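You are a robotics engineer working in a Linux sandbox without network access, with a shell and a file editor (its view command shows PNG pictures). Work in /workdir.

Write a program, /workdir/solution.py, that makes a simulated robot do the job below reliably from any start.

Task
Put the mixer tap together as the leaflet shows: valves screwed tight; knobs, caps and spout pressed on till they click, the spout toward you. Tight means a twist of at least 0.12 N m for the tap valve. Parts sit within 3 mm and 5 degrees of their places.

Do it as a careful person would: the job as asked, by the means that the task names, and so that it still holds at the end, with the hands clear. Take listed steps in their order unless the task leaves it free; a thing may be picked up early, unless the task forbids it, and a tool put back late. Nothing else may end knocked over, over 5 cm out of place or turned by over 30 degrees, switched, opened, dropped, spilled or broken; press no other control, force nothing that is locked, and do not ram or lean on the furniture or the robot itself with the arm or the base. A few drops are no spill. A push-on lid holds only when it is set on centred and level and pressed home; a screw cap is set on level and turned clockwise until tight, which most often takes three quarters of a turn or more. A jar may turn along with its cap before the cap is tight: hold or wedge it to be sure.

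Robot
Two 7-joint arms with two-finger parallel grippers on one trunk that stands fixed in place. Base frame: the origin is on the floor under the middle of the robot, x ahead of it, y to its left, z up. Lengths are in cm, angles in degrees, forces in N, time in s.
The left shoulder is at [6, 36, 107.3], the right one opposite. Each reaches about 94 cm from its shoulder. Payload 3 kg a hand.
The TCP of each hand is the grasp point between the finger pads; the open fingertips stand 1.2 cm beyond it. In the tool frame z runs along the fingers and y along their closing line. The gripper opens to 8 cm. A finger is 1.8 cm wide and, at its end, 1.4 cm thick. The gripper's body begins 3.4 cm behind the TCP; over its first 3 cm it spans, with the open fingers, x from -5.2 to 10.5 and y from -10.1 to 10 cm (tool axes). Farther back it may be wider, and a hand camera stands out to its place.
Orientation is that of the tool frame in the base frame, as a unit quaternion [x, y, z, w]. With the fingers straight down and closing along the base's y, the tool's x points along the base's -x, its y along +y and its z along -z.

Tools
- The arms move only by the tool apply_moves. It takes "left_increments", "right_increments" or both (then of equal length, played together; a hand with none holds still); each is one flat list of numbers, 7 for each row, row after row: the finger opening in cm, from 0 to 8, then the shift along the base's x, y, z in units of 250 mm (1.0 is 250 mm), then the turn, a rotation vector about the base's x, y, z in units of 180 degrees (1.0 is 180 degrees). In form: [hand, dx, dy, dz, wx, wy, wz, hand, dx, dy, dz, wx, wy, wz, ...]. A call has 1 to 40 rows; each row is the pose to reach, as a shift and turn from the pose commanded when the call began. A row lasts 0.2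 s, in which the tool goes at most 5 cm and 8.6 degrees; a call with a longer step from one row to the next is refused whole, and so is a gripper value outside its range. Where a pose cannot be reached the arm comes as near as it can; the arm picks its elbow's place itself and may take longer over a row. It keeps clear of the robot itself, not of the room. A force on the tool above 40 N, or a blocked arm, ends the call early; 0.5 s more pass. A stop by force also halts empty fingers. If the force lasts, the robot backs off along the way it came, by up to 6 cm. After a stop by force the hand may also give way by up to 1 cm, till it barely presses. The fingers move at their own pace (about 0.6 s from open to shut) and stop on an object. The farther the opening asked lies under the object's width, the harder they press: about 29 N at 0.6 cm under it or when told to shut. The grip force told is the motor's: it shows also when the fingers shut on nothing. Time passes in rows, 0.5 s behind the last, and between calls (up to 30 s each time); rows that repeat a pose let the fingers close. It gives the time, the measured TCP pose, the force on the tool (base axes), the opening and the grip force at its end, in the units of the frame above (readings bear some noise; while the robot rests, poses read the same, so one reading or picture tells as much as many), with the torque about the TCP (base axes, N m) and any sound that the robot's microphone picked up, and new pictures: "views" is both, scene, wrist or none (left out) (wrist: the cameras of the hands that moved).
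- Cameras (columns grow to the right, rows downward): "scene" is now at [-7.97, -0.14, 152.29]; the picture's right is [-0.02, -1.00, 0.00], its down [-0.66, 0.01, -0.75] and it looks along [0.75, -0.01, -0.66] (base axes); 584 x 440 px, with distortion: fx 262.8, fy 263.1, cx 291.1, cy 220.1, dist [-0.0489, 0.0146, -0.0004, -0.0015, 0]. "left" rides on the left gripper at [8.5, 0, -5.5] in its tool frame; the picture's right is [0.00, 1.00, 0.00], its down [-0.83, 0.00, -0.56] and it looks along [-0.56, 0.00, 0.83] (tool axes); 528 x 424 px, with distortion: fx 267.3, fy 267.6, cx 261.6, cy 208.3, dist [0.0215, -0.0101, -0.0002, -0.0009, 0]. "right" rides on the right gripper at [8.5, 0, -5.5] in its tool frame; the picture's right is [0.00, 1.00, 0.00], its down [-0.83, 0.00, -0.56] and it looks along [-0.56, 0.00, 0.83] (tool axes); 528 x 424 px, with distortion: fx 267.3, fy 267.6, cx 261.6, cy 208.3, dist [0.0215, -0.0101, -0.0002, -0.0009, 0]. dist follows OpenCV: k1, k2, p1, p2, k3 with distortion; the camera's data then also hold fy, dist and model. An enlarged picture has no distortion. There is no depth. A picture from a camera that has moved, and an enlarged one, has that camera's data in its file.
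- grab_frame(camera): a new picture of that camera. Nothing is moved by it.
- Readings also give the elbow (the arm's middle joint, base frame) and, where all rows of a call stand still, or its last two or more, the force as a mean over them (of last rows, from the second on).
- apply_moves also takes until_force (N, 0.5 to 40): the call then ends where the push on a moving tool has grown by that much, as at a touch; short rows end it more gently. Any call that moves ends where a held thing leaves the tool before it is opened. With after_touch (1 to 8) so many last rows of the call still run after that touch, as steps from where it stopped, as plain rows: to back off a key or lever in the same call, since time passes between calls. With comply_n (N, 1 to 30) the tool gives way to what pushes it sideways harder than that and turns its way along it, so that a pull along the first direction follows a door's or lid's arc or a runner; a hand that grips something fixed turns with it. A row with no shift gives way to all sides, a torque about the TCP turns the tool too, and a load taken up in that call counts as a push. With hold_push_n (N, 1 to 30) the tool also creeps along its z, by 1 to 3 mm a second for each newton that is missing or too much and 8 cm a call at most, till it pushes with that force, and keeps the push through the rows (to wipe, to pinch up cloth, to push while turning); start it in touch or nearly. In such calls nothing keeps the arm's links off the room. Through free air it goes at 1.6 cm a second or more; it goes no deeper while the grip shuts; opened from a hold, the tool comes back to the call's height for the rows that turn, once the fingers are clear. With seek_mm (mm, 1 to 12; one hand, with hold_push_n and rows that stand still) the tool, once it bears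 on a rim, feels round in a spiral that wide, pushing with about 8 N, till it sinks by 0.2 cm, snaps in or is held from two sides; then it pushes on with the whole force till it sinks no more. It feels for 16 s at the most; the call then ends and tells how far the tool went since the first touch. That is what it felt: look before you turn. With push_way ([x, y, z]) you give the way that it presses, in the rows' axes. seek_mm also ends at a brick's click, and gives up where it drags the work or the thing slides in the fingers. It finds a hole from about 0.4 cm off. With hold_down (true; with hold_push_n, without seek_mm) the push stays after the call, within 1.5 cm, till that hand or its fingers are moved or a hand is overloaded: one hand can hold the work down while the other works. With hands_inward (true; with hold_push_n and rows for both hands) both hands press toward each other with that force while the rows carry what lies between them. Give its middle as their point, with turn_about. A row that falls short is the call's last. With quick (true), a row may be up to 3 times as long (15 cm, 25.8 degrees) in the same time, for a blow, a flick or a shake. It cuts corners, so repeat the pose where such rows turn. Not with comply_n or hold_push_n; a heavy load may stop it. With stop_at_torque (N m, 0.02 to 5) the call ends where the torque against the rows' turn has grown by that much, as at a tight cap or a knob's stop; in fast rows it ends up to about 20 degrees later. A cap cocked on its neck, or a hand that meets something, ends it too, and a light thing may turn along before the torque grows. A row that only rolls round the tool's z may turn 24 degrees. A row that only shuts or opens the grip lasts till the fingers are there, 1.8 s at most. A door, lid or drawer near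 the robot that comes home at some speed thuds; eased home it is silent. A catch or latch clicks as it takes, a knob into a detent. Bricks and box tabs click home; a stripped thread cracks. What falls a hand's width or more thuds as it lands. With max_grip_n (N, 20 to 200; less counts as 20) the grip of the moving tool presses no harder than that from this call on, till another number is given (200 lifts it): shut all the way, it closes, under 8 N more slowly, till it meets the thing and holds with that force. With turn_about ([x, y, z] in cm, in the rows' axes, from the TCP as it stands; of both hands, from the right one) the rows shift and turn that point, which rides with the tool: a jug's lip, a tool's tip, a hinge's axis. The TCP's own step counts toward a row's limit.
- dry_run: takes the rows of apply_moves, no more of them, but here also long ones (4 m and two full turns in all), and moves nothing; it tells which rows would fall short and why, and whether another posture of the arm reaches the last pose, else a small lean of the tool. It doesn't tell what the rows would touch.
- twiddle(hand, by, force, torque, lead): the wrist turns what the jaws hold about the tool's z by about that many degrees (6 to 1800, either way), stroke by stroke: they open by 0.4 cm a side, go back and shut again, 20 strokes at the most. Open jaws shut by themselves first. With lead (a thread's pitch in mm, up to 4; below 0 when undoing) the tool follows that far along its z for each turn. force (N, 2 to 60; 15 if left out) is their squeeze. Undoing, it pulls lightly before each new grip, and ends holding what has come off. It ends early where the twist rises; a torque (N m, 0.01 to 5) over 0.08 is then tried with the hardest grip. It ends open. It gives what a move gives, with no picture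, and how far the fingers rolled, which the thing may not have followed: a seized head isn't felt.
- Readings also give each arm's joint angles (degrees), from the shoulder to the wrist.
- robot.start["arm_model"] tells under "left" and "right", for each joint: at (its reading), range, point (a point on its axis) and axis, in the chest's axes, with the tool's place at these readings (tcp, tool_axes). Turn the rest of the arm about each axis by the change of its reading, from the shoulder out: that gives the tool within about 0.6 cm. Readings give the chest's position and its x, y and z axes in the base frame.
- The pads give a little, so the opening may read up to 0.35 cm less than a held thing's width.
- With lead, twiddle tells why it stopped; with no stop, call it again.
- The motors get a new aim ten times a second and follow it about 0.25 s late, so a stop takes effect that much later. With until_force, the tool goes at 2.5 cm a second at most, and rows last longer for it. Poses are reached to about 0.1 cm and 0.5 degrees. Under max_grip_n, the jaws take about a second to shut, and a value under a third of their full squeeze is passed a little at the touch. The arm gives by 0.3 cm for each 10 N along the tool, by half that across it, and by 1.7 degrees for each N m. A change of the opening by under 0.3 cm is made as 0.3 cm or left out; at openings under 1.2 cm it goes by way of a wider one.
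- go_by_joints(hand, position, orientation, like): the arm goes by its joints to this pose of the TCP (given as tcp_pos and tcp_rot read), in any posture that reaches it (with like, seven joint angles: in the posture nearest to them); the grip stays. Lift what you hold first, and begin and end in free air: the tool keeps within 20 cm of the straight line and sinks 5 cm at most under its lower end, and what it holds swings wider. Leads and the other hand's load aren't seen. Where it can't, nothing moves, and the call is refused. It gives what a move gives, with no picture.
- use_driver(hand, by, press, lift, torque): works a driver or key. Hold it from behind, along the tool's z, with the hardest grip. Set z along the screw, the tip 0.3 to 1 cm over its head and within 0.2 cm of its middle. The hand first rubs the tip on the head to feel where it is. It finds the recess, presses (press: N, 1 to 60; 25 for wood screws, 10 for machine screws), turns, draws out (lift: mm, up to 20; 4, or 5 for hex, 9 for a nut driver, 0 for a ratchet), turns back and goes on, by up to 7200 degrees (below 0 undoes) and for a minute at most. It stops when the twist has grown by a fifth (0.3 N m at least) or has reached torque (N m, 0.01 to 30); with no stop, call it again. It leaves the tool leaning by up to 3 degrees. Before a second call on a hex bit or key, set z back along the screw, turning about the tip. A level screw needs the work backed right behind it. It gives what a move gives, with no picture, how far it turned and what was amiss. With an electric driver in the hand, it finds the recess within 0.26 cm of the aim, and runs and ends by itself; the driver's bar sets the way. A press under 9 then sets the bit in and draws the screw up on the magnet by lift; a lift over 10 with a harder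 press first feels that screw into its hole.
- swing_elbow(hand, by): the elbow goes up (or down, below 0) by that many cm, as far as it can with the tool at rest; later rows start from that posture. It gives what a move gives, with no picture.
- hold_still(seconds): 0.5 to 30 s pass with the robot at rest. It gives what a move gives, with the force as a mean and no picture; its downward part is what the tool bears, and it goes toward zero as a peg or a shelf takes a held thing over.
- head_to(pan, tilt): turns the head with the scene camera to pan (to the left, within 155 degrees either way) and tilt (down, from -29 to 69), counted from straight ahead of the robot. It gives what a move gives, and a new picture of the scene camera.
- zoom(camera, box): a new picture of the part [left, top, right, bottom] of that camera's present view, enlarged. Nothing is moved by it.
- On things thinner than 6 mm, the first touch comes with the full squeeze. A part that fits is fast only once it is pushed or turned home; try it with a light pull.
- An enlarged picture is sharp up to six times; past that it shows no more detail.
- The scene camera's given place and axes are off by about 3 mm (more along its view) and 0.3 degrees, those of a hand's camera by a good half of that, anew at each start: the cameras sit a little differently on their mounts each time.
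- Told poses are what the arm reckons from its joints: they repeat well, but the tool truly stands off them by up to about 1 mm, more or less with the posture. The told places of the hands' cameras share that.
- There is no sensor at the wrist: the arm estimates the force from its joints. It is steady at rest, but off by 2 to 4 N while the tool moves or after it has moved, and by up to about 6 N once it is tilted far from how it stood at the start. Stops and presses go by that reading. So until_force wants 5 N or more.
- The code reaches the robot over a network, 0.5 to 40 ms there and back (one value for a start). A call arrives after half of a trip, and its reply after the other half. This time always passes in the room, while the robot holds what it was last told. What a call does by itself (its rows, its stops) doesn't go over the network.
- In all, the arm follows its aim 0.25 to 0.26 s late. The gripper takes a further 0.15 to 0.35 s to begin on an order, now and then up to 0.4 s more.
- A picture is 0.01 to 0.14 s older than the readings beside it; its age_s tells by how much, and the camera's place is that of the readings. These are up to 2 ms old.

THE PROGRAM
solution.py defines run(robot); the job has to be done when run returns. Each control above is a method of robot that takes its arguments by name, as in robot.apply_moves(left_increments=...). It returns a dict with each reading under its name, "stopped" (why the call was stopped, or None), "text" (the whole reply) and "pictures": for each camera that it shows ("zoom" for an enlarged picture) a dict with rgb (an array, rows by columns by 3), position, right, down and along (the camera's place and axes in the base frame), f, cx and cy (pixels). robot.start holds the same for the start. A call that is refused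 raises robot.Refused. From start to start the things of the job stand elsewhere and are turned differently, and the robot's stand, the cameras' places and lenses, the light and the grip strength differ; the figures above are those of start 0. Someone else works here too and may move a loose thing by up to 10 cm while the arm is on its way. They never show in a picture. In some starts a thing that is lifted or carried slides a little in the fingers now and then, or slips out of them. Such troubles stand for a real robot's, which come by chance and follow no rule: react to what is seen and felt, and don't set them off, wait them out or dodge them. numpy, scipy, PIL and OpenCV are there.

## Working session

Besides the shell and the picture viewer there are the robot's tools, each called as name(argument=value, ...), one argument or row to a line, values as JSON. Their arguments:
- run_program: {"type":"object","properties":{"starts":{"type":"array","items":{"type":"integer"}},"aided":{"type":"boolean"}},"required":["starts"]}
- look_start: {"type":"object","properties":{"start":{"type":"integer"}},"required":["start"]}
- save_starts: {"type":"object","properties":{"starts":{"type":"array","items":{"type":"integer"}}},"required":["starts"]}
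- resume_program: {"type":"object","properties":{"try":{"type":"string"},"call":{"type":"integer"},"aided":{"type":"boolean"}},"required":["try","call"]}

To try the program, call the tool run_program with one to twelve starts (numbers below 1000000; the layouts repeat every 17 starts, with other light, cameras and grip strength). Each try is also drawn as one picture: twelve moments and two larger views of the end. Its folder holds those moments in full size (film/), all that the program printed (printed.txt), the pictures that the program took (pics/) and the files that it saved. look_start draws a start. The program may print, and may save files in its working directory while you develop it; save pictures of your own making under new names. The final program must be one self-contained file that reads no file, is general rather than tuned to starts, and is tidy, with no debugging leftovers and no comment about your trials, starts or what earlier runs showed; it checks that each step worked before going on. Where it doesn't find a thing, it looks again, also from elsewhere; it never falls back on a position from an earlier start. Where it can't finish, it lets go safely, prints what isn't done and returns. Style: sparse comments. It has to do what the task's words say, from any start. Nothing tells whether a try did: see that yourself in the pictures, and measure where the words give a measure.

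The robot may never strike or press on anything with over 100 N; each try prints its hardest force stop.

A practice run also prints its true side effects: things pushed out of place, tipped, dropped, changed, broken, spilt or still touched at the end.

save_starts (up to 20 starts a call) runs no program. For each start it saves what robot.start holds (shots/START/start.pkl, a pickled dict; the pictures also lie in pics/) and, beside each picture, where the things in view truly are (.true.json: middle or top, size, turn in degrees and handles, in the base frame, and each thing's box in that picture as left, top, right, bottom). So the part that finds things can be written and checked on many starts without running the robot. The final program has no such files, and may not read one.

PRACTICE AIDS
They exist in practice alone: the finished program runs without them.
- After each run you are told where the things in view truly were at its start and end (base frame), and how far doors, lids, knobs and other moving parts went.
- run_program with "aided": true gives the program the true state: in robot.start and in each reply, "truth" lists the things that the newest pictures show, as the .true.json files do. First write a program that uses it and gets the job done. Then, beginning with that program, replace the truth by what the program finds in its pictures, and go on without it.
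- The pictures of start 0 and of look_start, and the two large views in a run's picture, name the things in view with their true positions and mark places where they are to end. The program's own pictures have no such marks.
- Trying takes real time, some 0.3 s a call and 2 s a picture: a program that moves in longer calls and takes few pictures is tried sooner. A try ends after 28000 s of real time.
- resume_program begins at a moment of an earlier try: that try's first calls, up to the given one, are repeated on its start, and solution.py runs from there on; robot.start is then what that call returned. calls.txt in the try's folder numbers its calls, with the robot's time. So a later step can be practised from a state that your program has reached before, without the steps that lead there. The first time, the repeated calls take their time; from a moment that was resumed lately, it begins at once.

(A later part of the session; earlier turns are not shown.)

```bash
cd /workdir && ls && wc -l src/*.py && cat build.sh
```

```text
__pycache__
an.py
build.sh
dev.py
ed.py
geo.py
lib0.py
mont.py
notes.txt
ov.py
ov.txt
pics
runs
sh.py
shots
solution.py
src
start0
sv
t1.py
t10.py
t11.py
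t12.py
t13.py
t14.py
t15.py
t16.py
t17.py
t18.py
t2.py
t3.py
t4.py
t5.py
t6.py
t7.py
t8.py
t9.py
taps.pkl
tmp
x1.py
x2.py
x3.py
x4.py
x5.py
x6.py
    47 src/00_head.py
    26 src/05_dev.py
   154 src/10_view.py
   214 src/20_solid.py
    45 src/22_fit.py
    91 src/25_parts.py
   111 src/27_find.py
   107 src/30_arm.py
   124 src/35_room.py
   220 src/40_hand.py
   100 src/50_grips.py
   142 src/60_bench.py
   187 src/70_plan.py
   144 src/75_scout.py
   205 src/80_job.py
   160 src/85_fitter.py
   151 src/90_job.py
  2228 total
#!/bin/bash
# build.sh [extra files]: solution.py = src + extra
cd /workdir; for f in src/*.py "$@"; do cat $f; echo; echo; done > solution.py; python -c "import ast;ast.parse(open('/workdir/solution.py').read())"
```

```bash
cd /workdir && cat src/00_head.py src/05_dev.py src/30_arm.py src/35_room.py
```

```text
"""Assembles the mixer tap as its leaflet shows. Lengths in cm, angles in degrees."""
import functools
import itertools
import re
from collections import namedtuple

import cv2
import numpy as np
from scipy.spatial.transform import Rotation

X, Y, Z = np.eye(3)


def unit(v):
    return v / np.maximum(np.linalg.norm(v, axis=-1, keepdims=True), 1e-12)


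def norm(v):
    return float(np.linalg.norm(v))


def turn(axis, degrees):
    return cv2.Rodrigues(np.asarray(axis, float) * np.radians(degrees))[0]


def heading(degrees):
    return np.array([np.cos(np.radians(degrees)), np.sin(np.radians(degrees)), 0.0])


def bearing(v):
    return float(np.degrees(np.arctan2(v[1], v[0])))


def wrap(degrees):
    return (degrees + 180) % 360 - 180


def angle(a, b):
    return float(np.degrees(np.arccos(np.clip(unit(a) @ unit(b), -1, 1))))


def rotvec(matrix):
    return Rotation.from_matrix(matrix).as_rotvec(degrees=True)


def from_rotvec(degrees):
    return turn(degrees, 1)
import time as _time
np.set_printoptions(precision=3, suppress=True, linewidth=200)
_N = [0]
def note(*a, pics=()):
    _N[0] += 1
    with open('notes.txt', 'a') as f: print(_N[0], *[round(float(x), 3) if isinstance(x, (float, np.floating)) else x for x in a], file=f)
    ims = []
    for v, *sets in pics:
        im = np.ascontiguousarray(v.rgb.clip(0, 255).astype(np.uint8))
        for pts, col in zip(sets, ((0, 255, 255), (255, 0, 255), (0, 255, 0))):
            for u in v.project(pts):
                if abs(u).max() < 5000: cv2.circle(im, (int(u[0] * 8), int(u[1] * 8)), 4, col, -1, cv2.LINE_AA, 3)
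        ims.append(cv2.copyMakeBorder(im[:900], 0, max(0, 425 - im.shape[0]), 0, 0, 0))
    if ims:
        cv2.imwrite(f"n{_N[0]:03d}_{str(a[0]).replace(' ', '_')}.jpg", np.hstack(ims)[..., ::-1], [1, 88])
def drawn(views, shape, pose):
    return [(v, pose.apply(outline(v, shape, pose, 0.12)[0])) for v in views]
def brief(r):
    return [l[:170] for l in r['text'].split('\n') if not any(l.startswith(k) for k in ('left_','right_','chest','head','time_s','truth','left joints','right joints'))]
def tru(hand, kind, near):
    T = [t for t in hand.readings.get('truth') or [] if t['name'] == kind.name]
    if not T: return ''
    t = min(T, key=lambda t: norm(t['centre'] - near.p)); return f"TRUE d{(t['centre'] - near.apply(kind.middle if kind is not SPOUT else [4.35, 0, 7.8])).round(2)} tilt {t['tilt']}"
_T0 = _time.time()
import resource as _res
def hand_time(job): return f"q={[int(h.reading('joint angles')[2]) for h in job.hands]} mb={_res.getrusage(0).ru_maxrss//1024} t={job.hands[0].readings['time_s']:.0f} real={_time.time() - _T0:.0f} cpu={_time.process_time():.0f}"
# ---------------------------------------------------------------- kinematics

def spin(axes, radians):
    """Rotation matrices about unit axes, for arrays of either."""
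    k = np.cross(np.eye(3), np.asarray(axes, float)[..., None, :])
    a = np.asarray(radians, float)[..., None, None]
    return np.eye(3) + np.sin(a) * k + (1 - np.cos(a)) * (k @ k)


def swing(a, b):
    """The shortest rotation that takes direction a to direction b."""
    axis = np.cross(a, b)
    return turn(unit(axis) if norm(axis) > 1e-9 else frame(a)[:, 0], angle(a, b))


def twist(first, second):
    """The roll about the tool's z between two orientations."""
    return bearing((swing(first[:, 2], second[:, 2]) @ first).T @ second[:, 0])


class Arm:
    """Forward and inverse kinematics of one arm, for many poses at once."""

    def __init__(self, start, name):
        model = start["arm_model"][name]
        chest, origin = np.array(start["chest axes"], float), np.array(start["chest position"], float)
        self.home = np.array(model["at"], float)
        self.points = origin + np.array(model["point"]) @ chest
        self.axes = unit(np.array(model["axis"]) @ chest)
        self.tcp = origin + np.array(model["tcp"]) @ chest
        self.tool = Rotation.from_matrix((np.array(model["tool_axes"]) @ chest).T).as_matrix()
        self.shoulder = self.points[1]
        self.low, self.high = (np.array(model["range"], float) + [5, -5]).T
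        self.low[3] = 34

    def forward(self, q):
        steps = spin(self.axes, np.radians(q - self.home))
        rot, shift = np.tile(np.eye(3), (len(q), 1, 1)), np.zeros((len(q), 3))
        points, axes = [], []
        for i in range(7):
            points.append(rot @ self.points[i] + shift)
            axes.append(rot @ self.axes[i])
            rot = rot @ steps[:, i]
            shift = points[-1] - rot @ self.points[i]
        return rot @ self.tcp + shift, rot @ self.tool, np.stack(points, 1), np.stack(axes, 1)

    def guess(self, pos, rot):
        wrist = pos - 20 * rot[:, :, 2] - self.shoulder
        q = np.tile([0.0, 20, 0, 95, 0, 65, 0], (len(pos), 1))
        q[:, 0] = np.degrees(np.arctan2(wrist[:, 1], wrist[:, 0])) * self.axes[0, 2]
        _, now, _, axes = self.forward(q)
        bent = spin(unit(np.cross(now[:, :, 2], rot[:, :, 2])),
                    np.arccos(np.clip((now[:, :, 2] * rot[:, :, 2]).sum(1), -1, 1))) @ now
        roll = np.degrees(np.arctan2((np.cross(bent[:, :, 0], rot[:, :, 0]) * rot[:, :, 2]).sum(1),
                                     (bent[:, :, 0] * rot[:, :, 0]).sum(1)))
        middle = (self.low[6] + self.high[6]) / 2
        q[:, 6] = middle + wrap(roll * np.sign((axes[:, 6] * now[:, :, 2]).sum(1)) - middle)
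        return q

    def solve(self, pos, rot, q=None):
        """Joint angles for each pose, and whether the pose is reached."""
        q = np.clip(self.guess(pos, rot) if q is None else q, self.low, self.high)
        for i in range(36):
            now, tool, points, axes = self.forward(q)
            miss = np.hstack([(pos - now) / 30,
                              Rotation.from_matrix(rot @ tool.transpose(0, 2, 1)).as_rotvec()])
            jac = np.concatenate([np.cross(axes, now[:, None] - points) / 30, axes], 2)
            free = np.ones_like(q)
            rest = np.radians(q) * [0, 0, -0.3, 0, -0.05, 0, 0] * (i < 24)
            for _ in range(2):
                j = jac * free[..., None]
                left = miss - np.einsum("nj,njk->nk", rest, j)
                gram = j.transpose(0, 2, 1) @ j + 1e-3 * np.eye(6)
                step = rest * free + (j @ np.linalg.solve(gram, left[..., None]))[..., 0]
                free = free * ~(((q <= self.low) & (step < 0)) | ((q >= self.high) & (step > 0)))
            step /= np.maximum(1, np.abs(step).max(1, keepdims=True) / 0.35)
            q = np.clip(q + np.degrees(step), self.low, self.high)
        return q, np.abs(miss).max(1) < 0.002

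    def overreach(self, pos, rot):
        """By how much each pose lies beyond the stretched arm."""
        flange, axis = pos - 20.7 * rot[:, :, 2] - self.shoulder, rot[:, :, 2]
        along = (flange * axis).sum(1)
        return np.hypot(along, np.linalg.norm(flange - along[:, None] * axis, axis=1) - 8.8) - 71.6

    def within_reach(self, pose, lowest):
        """The pose, lowered and drawn in as far as it takes to reach it."""
        spots = pose.p - np.outer(np.arange(0, max(pose.p[2] - lowest, 0) + 0.01, 0.5), Z)
        over = self.overreach(spots, np.tile(pose.r, (len(spots), 1, 1)))
        k = np.argmax(over <= max(over.min(), -1.5))
        return Pose(spots[k] - 1.2 * max(over[k], 0) * unit((pose.p - self.shoulder) * [1, 1, 0]), pose.r)

    def links(self, q):
        """Points along the middle of the forearm and the wrist, for each posture."""
        tcp, tool, points, _ = self.forward(q)
        elbow, wrist, flange = points[:, 3], points[:, 5], tcp - 20.7 * tool[:, :, 2]
        return np.stack([flange, (flange + wrist) / 2] + [wrist + s * (elbow - wrist) for s in (0, 0.2, 0.4, 0.7)], 1)

    def room(self, q, relief):
        bowl = 6.5 * unit(np.vstack([-Z, circle(1, 6) - Z, circle(1, 6)]))
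        return relief.gap((self.links(q)[:, :, None] + bowl).reshape(len(q), -1, 3))

    def roll_between(self, q0, q1):
        """The tool's roll, with its winding, on the way from one posture to another."""
        tools = self.forward(np.linspace(q0, q1, 9))[1]
        summed = sum(twist(a, b) for a, b in zip(tools, tools[1:]))
        return summed + wrap(twist(tools[0], tools[-1]) - summed)
# ---------------------------------------------------------------- clearance

class Gripper(Blocks):
    """The hand as boxes in the tool's axes, for a given opening."""
    FINGER = [((-0.9, 0, -0.6), (0.9, 1.42, 1.2)), ((-1, 0.6, -1.6), (1, 2.0, -0.6)),
              ((-1.1, 0.6, -3.4), (1.1, 2.7, -1.6))]
    PALM = [((-2.0, -10.2, -5), (2.0, 10.2, -3.4)), ((-2.7, -10.4, -10), (2.7, 10.4, -5)),
            ((-5.2, -1.65, -8.6), (-2.7, 1.65, -3.95)), ((6.9, -1.4, -7.7), (10.5, 1.4, -4.0)),
            ((2.7, -0.8, -10), (7.5, 0.8, -7))]
    WRIST = [((-4.5, -2.6, -26), (4.5, 2.6, -10)), ((-3.2, -11, -17), (3.2, 11, -10))]

    def __init__(self, opening):
        right = np.array(self.FINGER) + opening / 2 * Y
        self.fingers = np.vstack([right, np.sort(right * [1, -1, 1], axis=1)])
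        super().__init__(np.vstack([self.fingers, self.PALM[:2]]) + [[-0.03], [0.03]])

    def skin(self):
        return np.vstack([box_skin(self.fingers, 0.7), PALM_SKIN])


def box_gap(boxes, pts):
    low, high = np.asarray(boxes, float).transpose(1, 0, 2)[:, :, None]
    return float(np.linalg.norm(np.maximum(np.maximum(low - pts, pts - high), 0), axis=2).min())


def palm_gap(tool, pts):
    return box_gap(Gripper.PALM + Gripper.WRIST, tool.local(pts))


def box_skin(boxes, spacing):
    out = []
    for low, high in np.asarray(boxes, float):
        counts = np.ceil((high - low) / spacing).astype(int)
        cells = np.array(list(itertools.product(*[range(c + 1) for c in counts]))) / counts
        out.append(low + (high - low) * cells[((cells == 0) | (cells == 1)).any(1)])
    return np.vstack(out)


PALM_SKIN = np.vstack([box_skin(Gripper.PALM, 1.0), box_skin(Gripper.WRIST, 2.0)])
FINE_FINGERS = box_skin(Gripper(0.01).fingers, 0.5)
FINE_SKIN = np.vstack([FINE_FINGERS, box_skin(Gripper.PALM, 0.45), box_skin(Gripper.WRIST, 1.5)])
FINE_SPREAD = np.pad(np.sign(FINE_FINGERS) * Y, ((0, len(FINE_SKIN) - len(FINE_FINGERS)), (0, 0)))


def cramp(room):
    """The cost of working with so little room."""
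    return np.interp(room, [-2, -0.01, 0, 0.25, 0.5, 0.75, 1, 1.5, 2, 3], [400, 100, 40, 14, 6, 3, 1.6, 0.6, 0.2, 0])


class Relief:
    """A height map of all that stands on the table, which tells how much room a shape has."""
    CELL, ORIGIN, SIZE = 0.125, np.array([5.0, -85.0]), (1360, 1040)
    GAPS = (0.125, 0.25, 0.375, 0.5, 0.75, 1.0, 1.5, 2.0, 3.0)

    def __init__(self, table):
        self.table = table
        self.heights = np.zeros(self.SIZE, np.float32)
        self.layers = None

    def cells(self, pts):
        index = np.round((pts[..., :2] - self.ORIGIN) / self.CELL).astype(int)
        return np.clip(index[..., 1], 0, self.SIZE[0] - 1), np.clip(index[..., 0], 0, self.SIZE[1] - 1)

    def add(self, pts):
        np.maximum.at(self.heights, self.cells(pts), pts[:, 2])
        self.layers = None

    def gap(self, pts):
        """For each row of points the gap to the relief, up to 3; below 0 if they meet."""
        if self.layers is None:
            self.layers = [cv2.morphologyEx(self.heights, cv2.MORPH_CLOSE, np.ones((5, 5), np.uint8))]
            for before, gap in zip((0,) + self.GAPS, self.GAPS):
                size = 2 * round((gap - before) / self.CELL) + 1
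                disc = cv2.getStructuringElement(cv2.MORPH_ELLIPSE, (size, size))
                self.layers.append(cv2.dilate(self.layers[-1], disc) + 0.85 * (gap - before))
        cells, z = self.cells(pts), pts[..., 2]
        depth = np.maximum(np.maximum(self.layers[0][cells], self.table) - z, 0).sum(1)
        gaps = np.where(depth > 0, -0.02 - 0.05 * np.sqrt(depth), 0)
        free = np.flatnonzero(depth == 0)
        for gap, layer in zip(self.GAPS, self.layers[1:]):
            free = free[(z[free] > layer[cells[0][free], cells[1][free]]).all(1)]
            gaps[free] = gap
        return gaps

    def room(self, pos, rot, skin):
        """The gap for each pose of a hand, whose palm also keeps off the table."""
        pts = pos[:, None] + skin @ rot.transpose(0, 2, 1)
        return np.minimum(self.gap(pts), np.where(skin[..., 2] < -3.3, pts[..., 2], np.inf).min(1) - self.table)


def clutter(view, tap, known):
    """A relief of whatever else stands on the table. known: points on the things that are accounted for."""
    relief, cell = Relief(tap.p[2]), 2 * Relief.CELL
    rows, cols = np.indices(np.array(Relief.SIZE) // 2)
    ground = np.dstack([np.dstack([cols, rows]) * cell + Relief.ORIGIN, np.full(rows.shape, relief.table)])

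    def cells(pts):
        return tuple(index // 2 for index in relief.cells(pts))

    def morph(mask, operation, cm):
        size = 2 * round(cm / cell / 2) + 1
        return cv2.morphologyEx(mask, operation, cv2.getStructuringElement(cv2.MORPH_ELLIPSE, (size, size)))

    px = view.project(ground)
    colour = sample(view.log(2.0), px)
    warmth = colour[..., 0] - colour[..., 2]
    warm = warmth > 0.8 * np.median(warmth[cells(tap.apply(grid(12, 25, 0, step=1)))])
    ours, heights = np.zeros(rows.shape, np.uint8), np.zeros(rows.shape, np.float32)
    ours[cells(view.on_level(view.project(known), relief.table))] = 1
    ours = morph(ours, cv2.MORPH_DILATE, 2.5)
    wood = ours | (sample(view.paint("wood"), px) > 0.5)
    labels = cv2.connectedComponents(morph(ours | (wood & warm), cv2.MORPH_OPEN, 6))[1]
    level = tap.local(ground)[..., :2]
    low, high = np.percentile(level[labels == max(labels[cells(tap.p)], 1)], [0.4, 99.6], axis=0)
    table = ((level > low) & (level < high)).all(2).astype(np.uint8)
    other = morph(morph(1 - wood, cv2.MORPH_OPEN, 0.5), cv2.MORPH_CLOSE, 4)
    standing = other & morph(table, cv2.MORPH_ERODE, 5) & view.inside(px)
    for height in range(2, 30, 2):
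        heights[standing > 0] = relief.table + max(height, 6)
        standing &= other[cells(view.on_level(view.project(ground + height * Z), relief.table))]
        if height % 4 == 0 and height > 6:
            standing = morph(standing, cv2.MORPH_ERODE, 1)
    relief.heights = heights.repeat(2, 0).repeat(2, 1)
    return relief
```

```bash
cd /workdir && cat src/40_hand.py
```

```text
# ---------------------------------------------------------------- hands

DOWN = np.diag([-1.0, 1.0, -1.0])
CAMERA = Pose([8.5, 0, -5.5], unit(np.array([[0, 1, 0], [-0.827, 0, -0.562], [-0.562, 0, 0.827]])).T)


class Trouble(Exception):
    """A step didn't work out."""


def pad_edges(opening):
    """The edges of the finger pads that the hand's camera sees."""
    pieces = []
    for side in (-1, 1):
        for a, b in (((0.87, 0.93, -0.5), (0.87, 0.93, 0.6)), ((0.87, 1.405, -0.5), (0.87, 1.405, 0.6)),
                     ((-0.87, 0.1, -0.59), (-0.87, 0.7, -0.59)), ((0.87, 0.1, -0.583), (0.87, 0.8, -0.583)),
                     ((0.75, 0.1, 1.02), (0.75, 1.1, 1.02))):
            pieces.append(segment(*((np.array([a, b]) + opening / 2 * Y) * [1, side, 1]), 0.07))
    return joined(pieces)


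def zoom_box(pic, camera, point, half):
    """The part of a camera's plain picture that spans half cm around the point."""
    rows, cols = pic["rgb"].shape[:2]
    v = camera.local(point)
    depth = max(v[2], 1.0)
    size = np.clip(pic["f"] * half / depth / rows, 1 / 12, 0.5) * np.array([cols, rows])
    middle = np.clip(pic["f"] * v[:2] / depth + [pic["cx"], pic["cy"]], size, [cols, rows] - size)
    return [float(c) for c in np.concatenate([middle - size, middle + size])]


def rows_through(poses, step):
    """Poses no more than a row apart along straight lines through the given ones."""
    rows = []
    for a, b in zip(poses, poses[1:]):
        w = rotvec(b.r @ a.r.T)
        count = int(np.ceil(max(1, norm(b.p - a.p) / step, norm(w) / 7.6)))
        rows += [Pose(a.p + s * (b.p - a.p), from_rotvec(s * w) @ a.r) for s in np.arange(1, count + 1) / count]
    return rows


class Hand:
    def __init__(self, robot, readings, name):
        self.robot, self.readings, self.name = robot, readings, name
        self.arm = Arm(robot.start, name)
        self.lens = robot.start["pictures"][name]
        self.mount = CAMERA
        self.grip = min(8.0, self.opening)
        self.load = None
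        self.clicked = False

    def reading(self, key):
        return np.array(self.readings[f"{self.name}_{key}"], float)

    @property
    def pose(self):
        return Pose(self.reading("tcp_pos"), Rotation.from_quat(self.reading("tcp_rot")).as_matrix())

    @property
    def opening(self):
        return float(self.reading("opening"))

    def call(self, control, **arguments):
        reply = getattr(self.robot, control)(**arguments)
        self.readings.update(reply)
        if reply["stopped"] and "as was asked" not in reply["stopped"] or "heard" in reply["text"]: note("event", self.name, control, reply["stopped"], brief(reply), self.pose.p, self.opening)
        self.clicked |= bool(re.search(r"heard:.*(snap|click)", reply["text"]))
        return reply

    def play(self, poses, **options):
        """Runs through the poses, one to a row."""
        while True:
            start, rows = self.pose, []
            for pose in poses[:40]:
                w = rotvec(pose.r @ start.r.T)
                if norm(w) > 150:
                    break
                rows.append([self.grip, *((pose.p - start.p) / 25), *(w / 180)])
            poses = poses[len(rows):]
            reply = self.call("apply_moves", **{f"{self.name}_increments": [float(v) for r in rows for v in r]},
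                              **options)
            if reply["stopped"] or not poses:
                return reply

    def line(self, goal, step=4.0, hold=1, **options):
        return self.play(rows_through([self.pose, goal], step) + [goal] * hold, **options)

    def jaws(self, opening, **options):
        self.grip = float(np.clip(opening, 0, 8))
        return self.call("apply_moves", **{f"{self.name}_increments": [self.grip, 0, 0, 0, 0, 0, 0] * 3}, **options)

    def shut(self, width):
        """Closes gently down to a width, then with the whole grip."""
        openings = np.arange(self.opening - 0.5, width, -0.5)
        if len(openings) > 2:
            rows = [v for opening in openings for v in (float(opening), 0, 0, 0, 0, 0, 0)]
            self.call("apply_moves", **{f"{self.name}_increments": rows})
        self.jaws(0)
        self.jaws(0)

    def descend(self, goal, force, step=2.0):
        """Goes straight down on the goal, unless it meets something."""
        drop = self.pose.p[2] - goal.p[2]
        heights = np.linspace(drop, 0, int(np.ceil(max(drop, 0.01) / step)) + 1)[1:]
        return self.play([goal + h * Z for h in (*heights, 0)], until_force=force)

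    def route(self, goal, posture, level):
        """Poses that sweep round the shoulder at a level, from over the hand to over the goal."""
        start, shoulder = self.pose, self.arm.shoulder
        roll = self.arm.roll_between(self.reading("joint angles"), posture)
        lean = rotvec(swing(start.axis, goal.axis))
        roll += wrap(twist(start.r, goal.r) - roll)
        ends = np.array([[bearing(p - shoulder), norm((p - shoulder)[:2]), p[2]] for p in (start.p, goal.p)])
        length = np.hypot(np.radians(np.ptp(ends[:, 0])) * ends[:, 1].max(), np.ptp(ends[:, 1]))
        sweep = []
        for s in np.linspace(0, 1, 1 + int(np.ceil(max(1, length / 3.8, np.hypot(roll, norm(lean)) / 7.4)))):
            way, radius, lowest = ends[0] + s * (ends[1] - ends[0])
            pose = Pose([*(shoulder + radius * heading(way))[:2], level], from_rotvec(s * lean) @ start.r @ turn(Z, s * roll))
            sweep.append(self.arm.within_reach(pose, lowest))
        return sweep

    def skin(self):
        skin = Gripper(max(self.opening, self.grip)).skin()
        return skin if self.load is None else np.vstack([skin, self.load.held.apply(self.load.kind.skin[::3])])

    def rate(self, poses, opening, relief, hover=6.0, arm_only=False):
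        """The cost of each tool pose in room, strain and turning; infinite out of reach."""
        pos, rot = np.array([p.p for p in poses]), np.array([p.r for p in poses])
        cost = np.full(len(poses), np.inf)
        near = np.flatnonzero(self.arm.overreach(pos, rot) < 0.5)
        if len(near):
            q, reached = self.arm.solve(pos[near], rot[near])
            near, q = near[reached], q[reached]
        if len(near):
            high, reached = self.arm.solve(pos[near] + hover * Z, rot[near], q)
            near, q, high = near[reached], q[reached], high[reached]
        if len(near):
            spare = np.minimum(np.minimum(q, high) - self.arm.low, self.arm.high - np.maximum(q, high))
            strain = (np.maximum(0, 1 - spare / 14) ** 2) @ [4, 4, 4, 3, 4, 4, 6] + (q[:, 2] / 30) ** 2
            turning = np.abs(q[:, 6] - self.reading("joint angles")[6]) / 300
            room = self.arm.room(q, relief)
            if not arm_only:
                room = np.minimum(room, relief.room(pos[near], rot[near], Gripper(opening).skin()))
            cost[near] = strain + turning + cramp(room)
        return cost

    def travel(self, goal, relief):
        """Goes to the goal by the lowest way that clears the relief."""
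        posture, reached = self.arm.solve(goal.p[None], goal.r[None])
        if not reached[0]:
            raise Trouble(f"out of the {self.name} arm's reach")
        if abs(self.reading("joint angles")[2]) > 20:
            q0 = self.reading("joint angles")
            self.call("swing_elbow", hand=self.name, by=25)
            note("elbow", q0, self.reading("joint angles"))
        skin, best = self.skin(), None
        for lift in (0, 2, 4, 7, 10, 14, 19, 25):
            sweep = self.route(goal, posture[0], max(goal.p[2], self.pose.p[2]) + lift)
            pos, rot = np.array([s.p for s in sweep]), np.array([s.r for s in sweep])
            halfway = (pos[1:] + pos[:-1]) / 2
            room = relief.room(np.vstack([pos[1:-1], halfway]), np.vstack([rot[1:-1], rot[1:]]), skin).min()
            if room > 0 and len(sweep) > 3:
                q = self.arm.solve(pos, rot, np.linspace(self.reading("joint angles"), posture[0], len(pos)))[0]
                room = min(room, self.arm.room(q[1:-1], relief).min())
            if best is None or room > best[0]:
                best = room, sweep
            if room >= (1.5 if len(sweep) > 2 else 0.5):
                break
        if best[0] <= 0:
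            raise Trouble(f"no free way for the {self.name} hand")
        rows = rows_through([self.pose, self.pose, *best[1], goal, goal], 4.2)
        reply = self.play(rows)
        if reply["stopped"] or not self.at(goal, 1):
            note("travel", brief(reply), self.pose.p - goal.p, self.reading("joint angles"))
            if not (self.load and reply["stopped"]):
                last = np.argmin([norm(row.p - self.pose.p) + norm(row.r - self.pose.r) * 20 for row in rows])
                self.play(rows_through([self.pose, *rows[last::-1]], 4.2))
            raise Trouble(f"the {self.name} hand didn't get there")

    def at(self, goal, within):
        return norm(self.pose.p - goal.p) < within and norm(rotvec(self.pose.r @ goal.r.T)) < 3

    def press(self):
        """Pushes straight down, harder and harder; tells whether a part clicked."""
        for force in (18, 26, 30):
            if not self.clicked:
                reply = self.line(self.pose, hold=11, hold_push_n=force, push_way=[0, 0, -1], comply_n=4)
                note("press", force, brief(reply), self.pose.p, self.reading("wrist_force"))
        return self.clicked

    def look(self, point, half):
        tool = self.pose
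        camera = tool @ self.mount
        reply = self.robot.zoom(camera=self.name, box=zoom_box(self.lens, camera, point, half))
        view = View(reply["pictures"]["zoom"])
        view.pos, view.axes = camera.p, camera.r.T
        view.screens = [(tool, Gripper(self.opening))]
        return view

    def calibrate(self):
        """Finds how the camera sits on its mount from the pads, which it sees at two openings."""
        shots = []
        for opening, sides in ((7.0, (-1, 1)), (2.0, (0,))):
            self.jaws(opening)
            self.jaws(opening)
            for side in sides:
                view = self.look(self.pose.apply([0.1, side * (opening / 2 + 0.6), 0.15]), 1.5 if side else 2.2)
                view.pos, view.axes = CAMERA.p, CAMERA.r.T
                pts, tangents = pad_edges(self.opening)
                shown = view.inside(view.project(pts))
                shots.append((view, pts[shown], tangents[shown]))
        shifts = grid(0.6, 0.6, 0.6, step=0.04)
        votes = sum(view.support(pts[::3], tangents[::3], 5, shifts).sum(1) for view, pts, tangents in shots)
        x = np.concatenate([shifts[np.argmax(votes)], np.zeros(3)])
        items = [(view, lambda y, p=pts, t=tangents: (Pose(y[:3], from_rotvec(y[3:])).apply(p), t))
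                 for view, pts, tangents in shots]
        for reach in (12, 8, 5, 3, 3, 2):
            x = polish(items, x, [1, 1, 1, 0.2, 0.01, 0.2], reach)
        self.mount = Pose(x[:3], from_rotvec(x[3:])).inverse() @ CAMERA
        note("mount", self.name, x, pics=[(v, m(x)[0]) for v, m in items])
```

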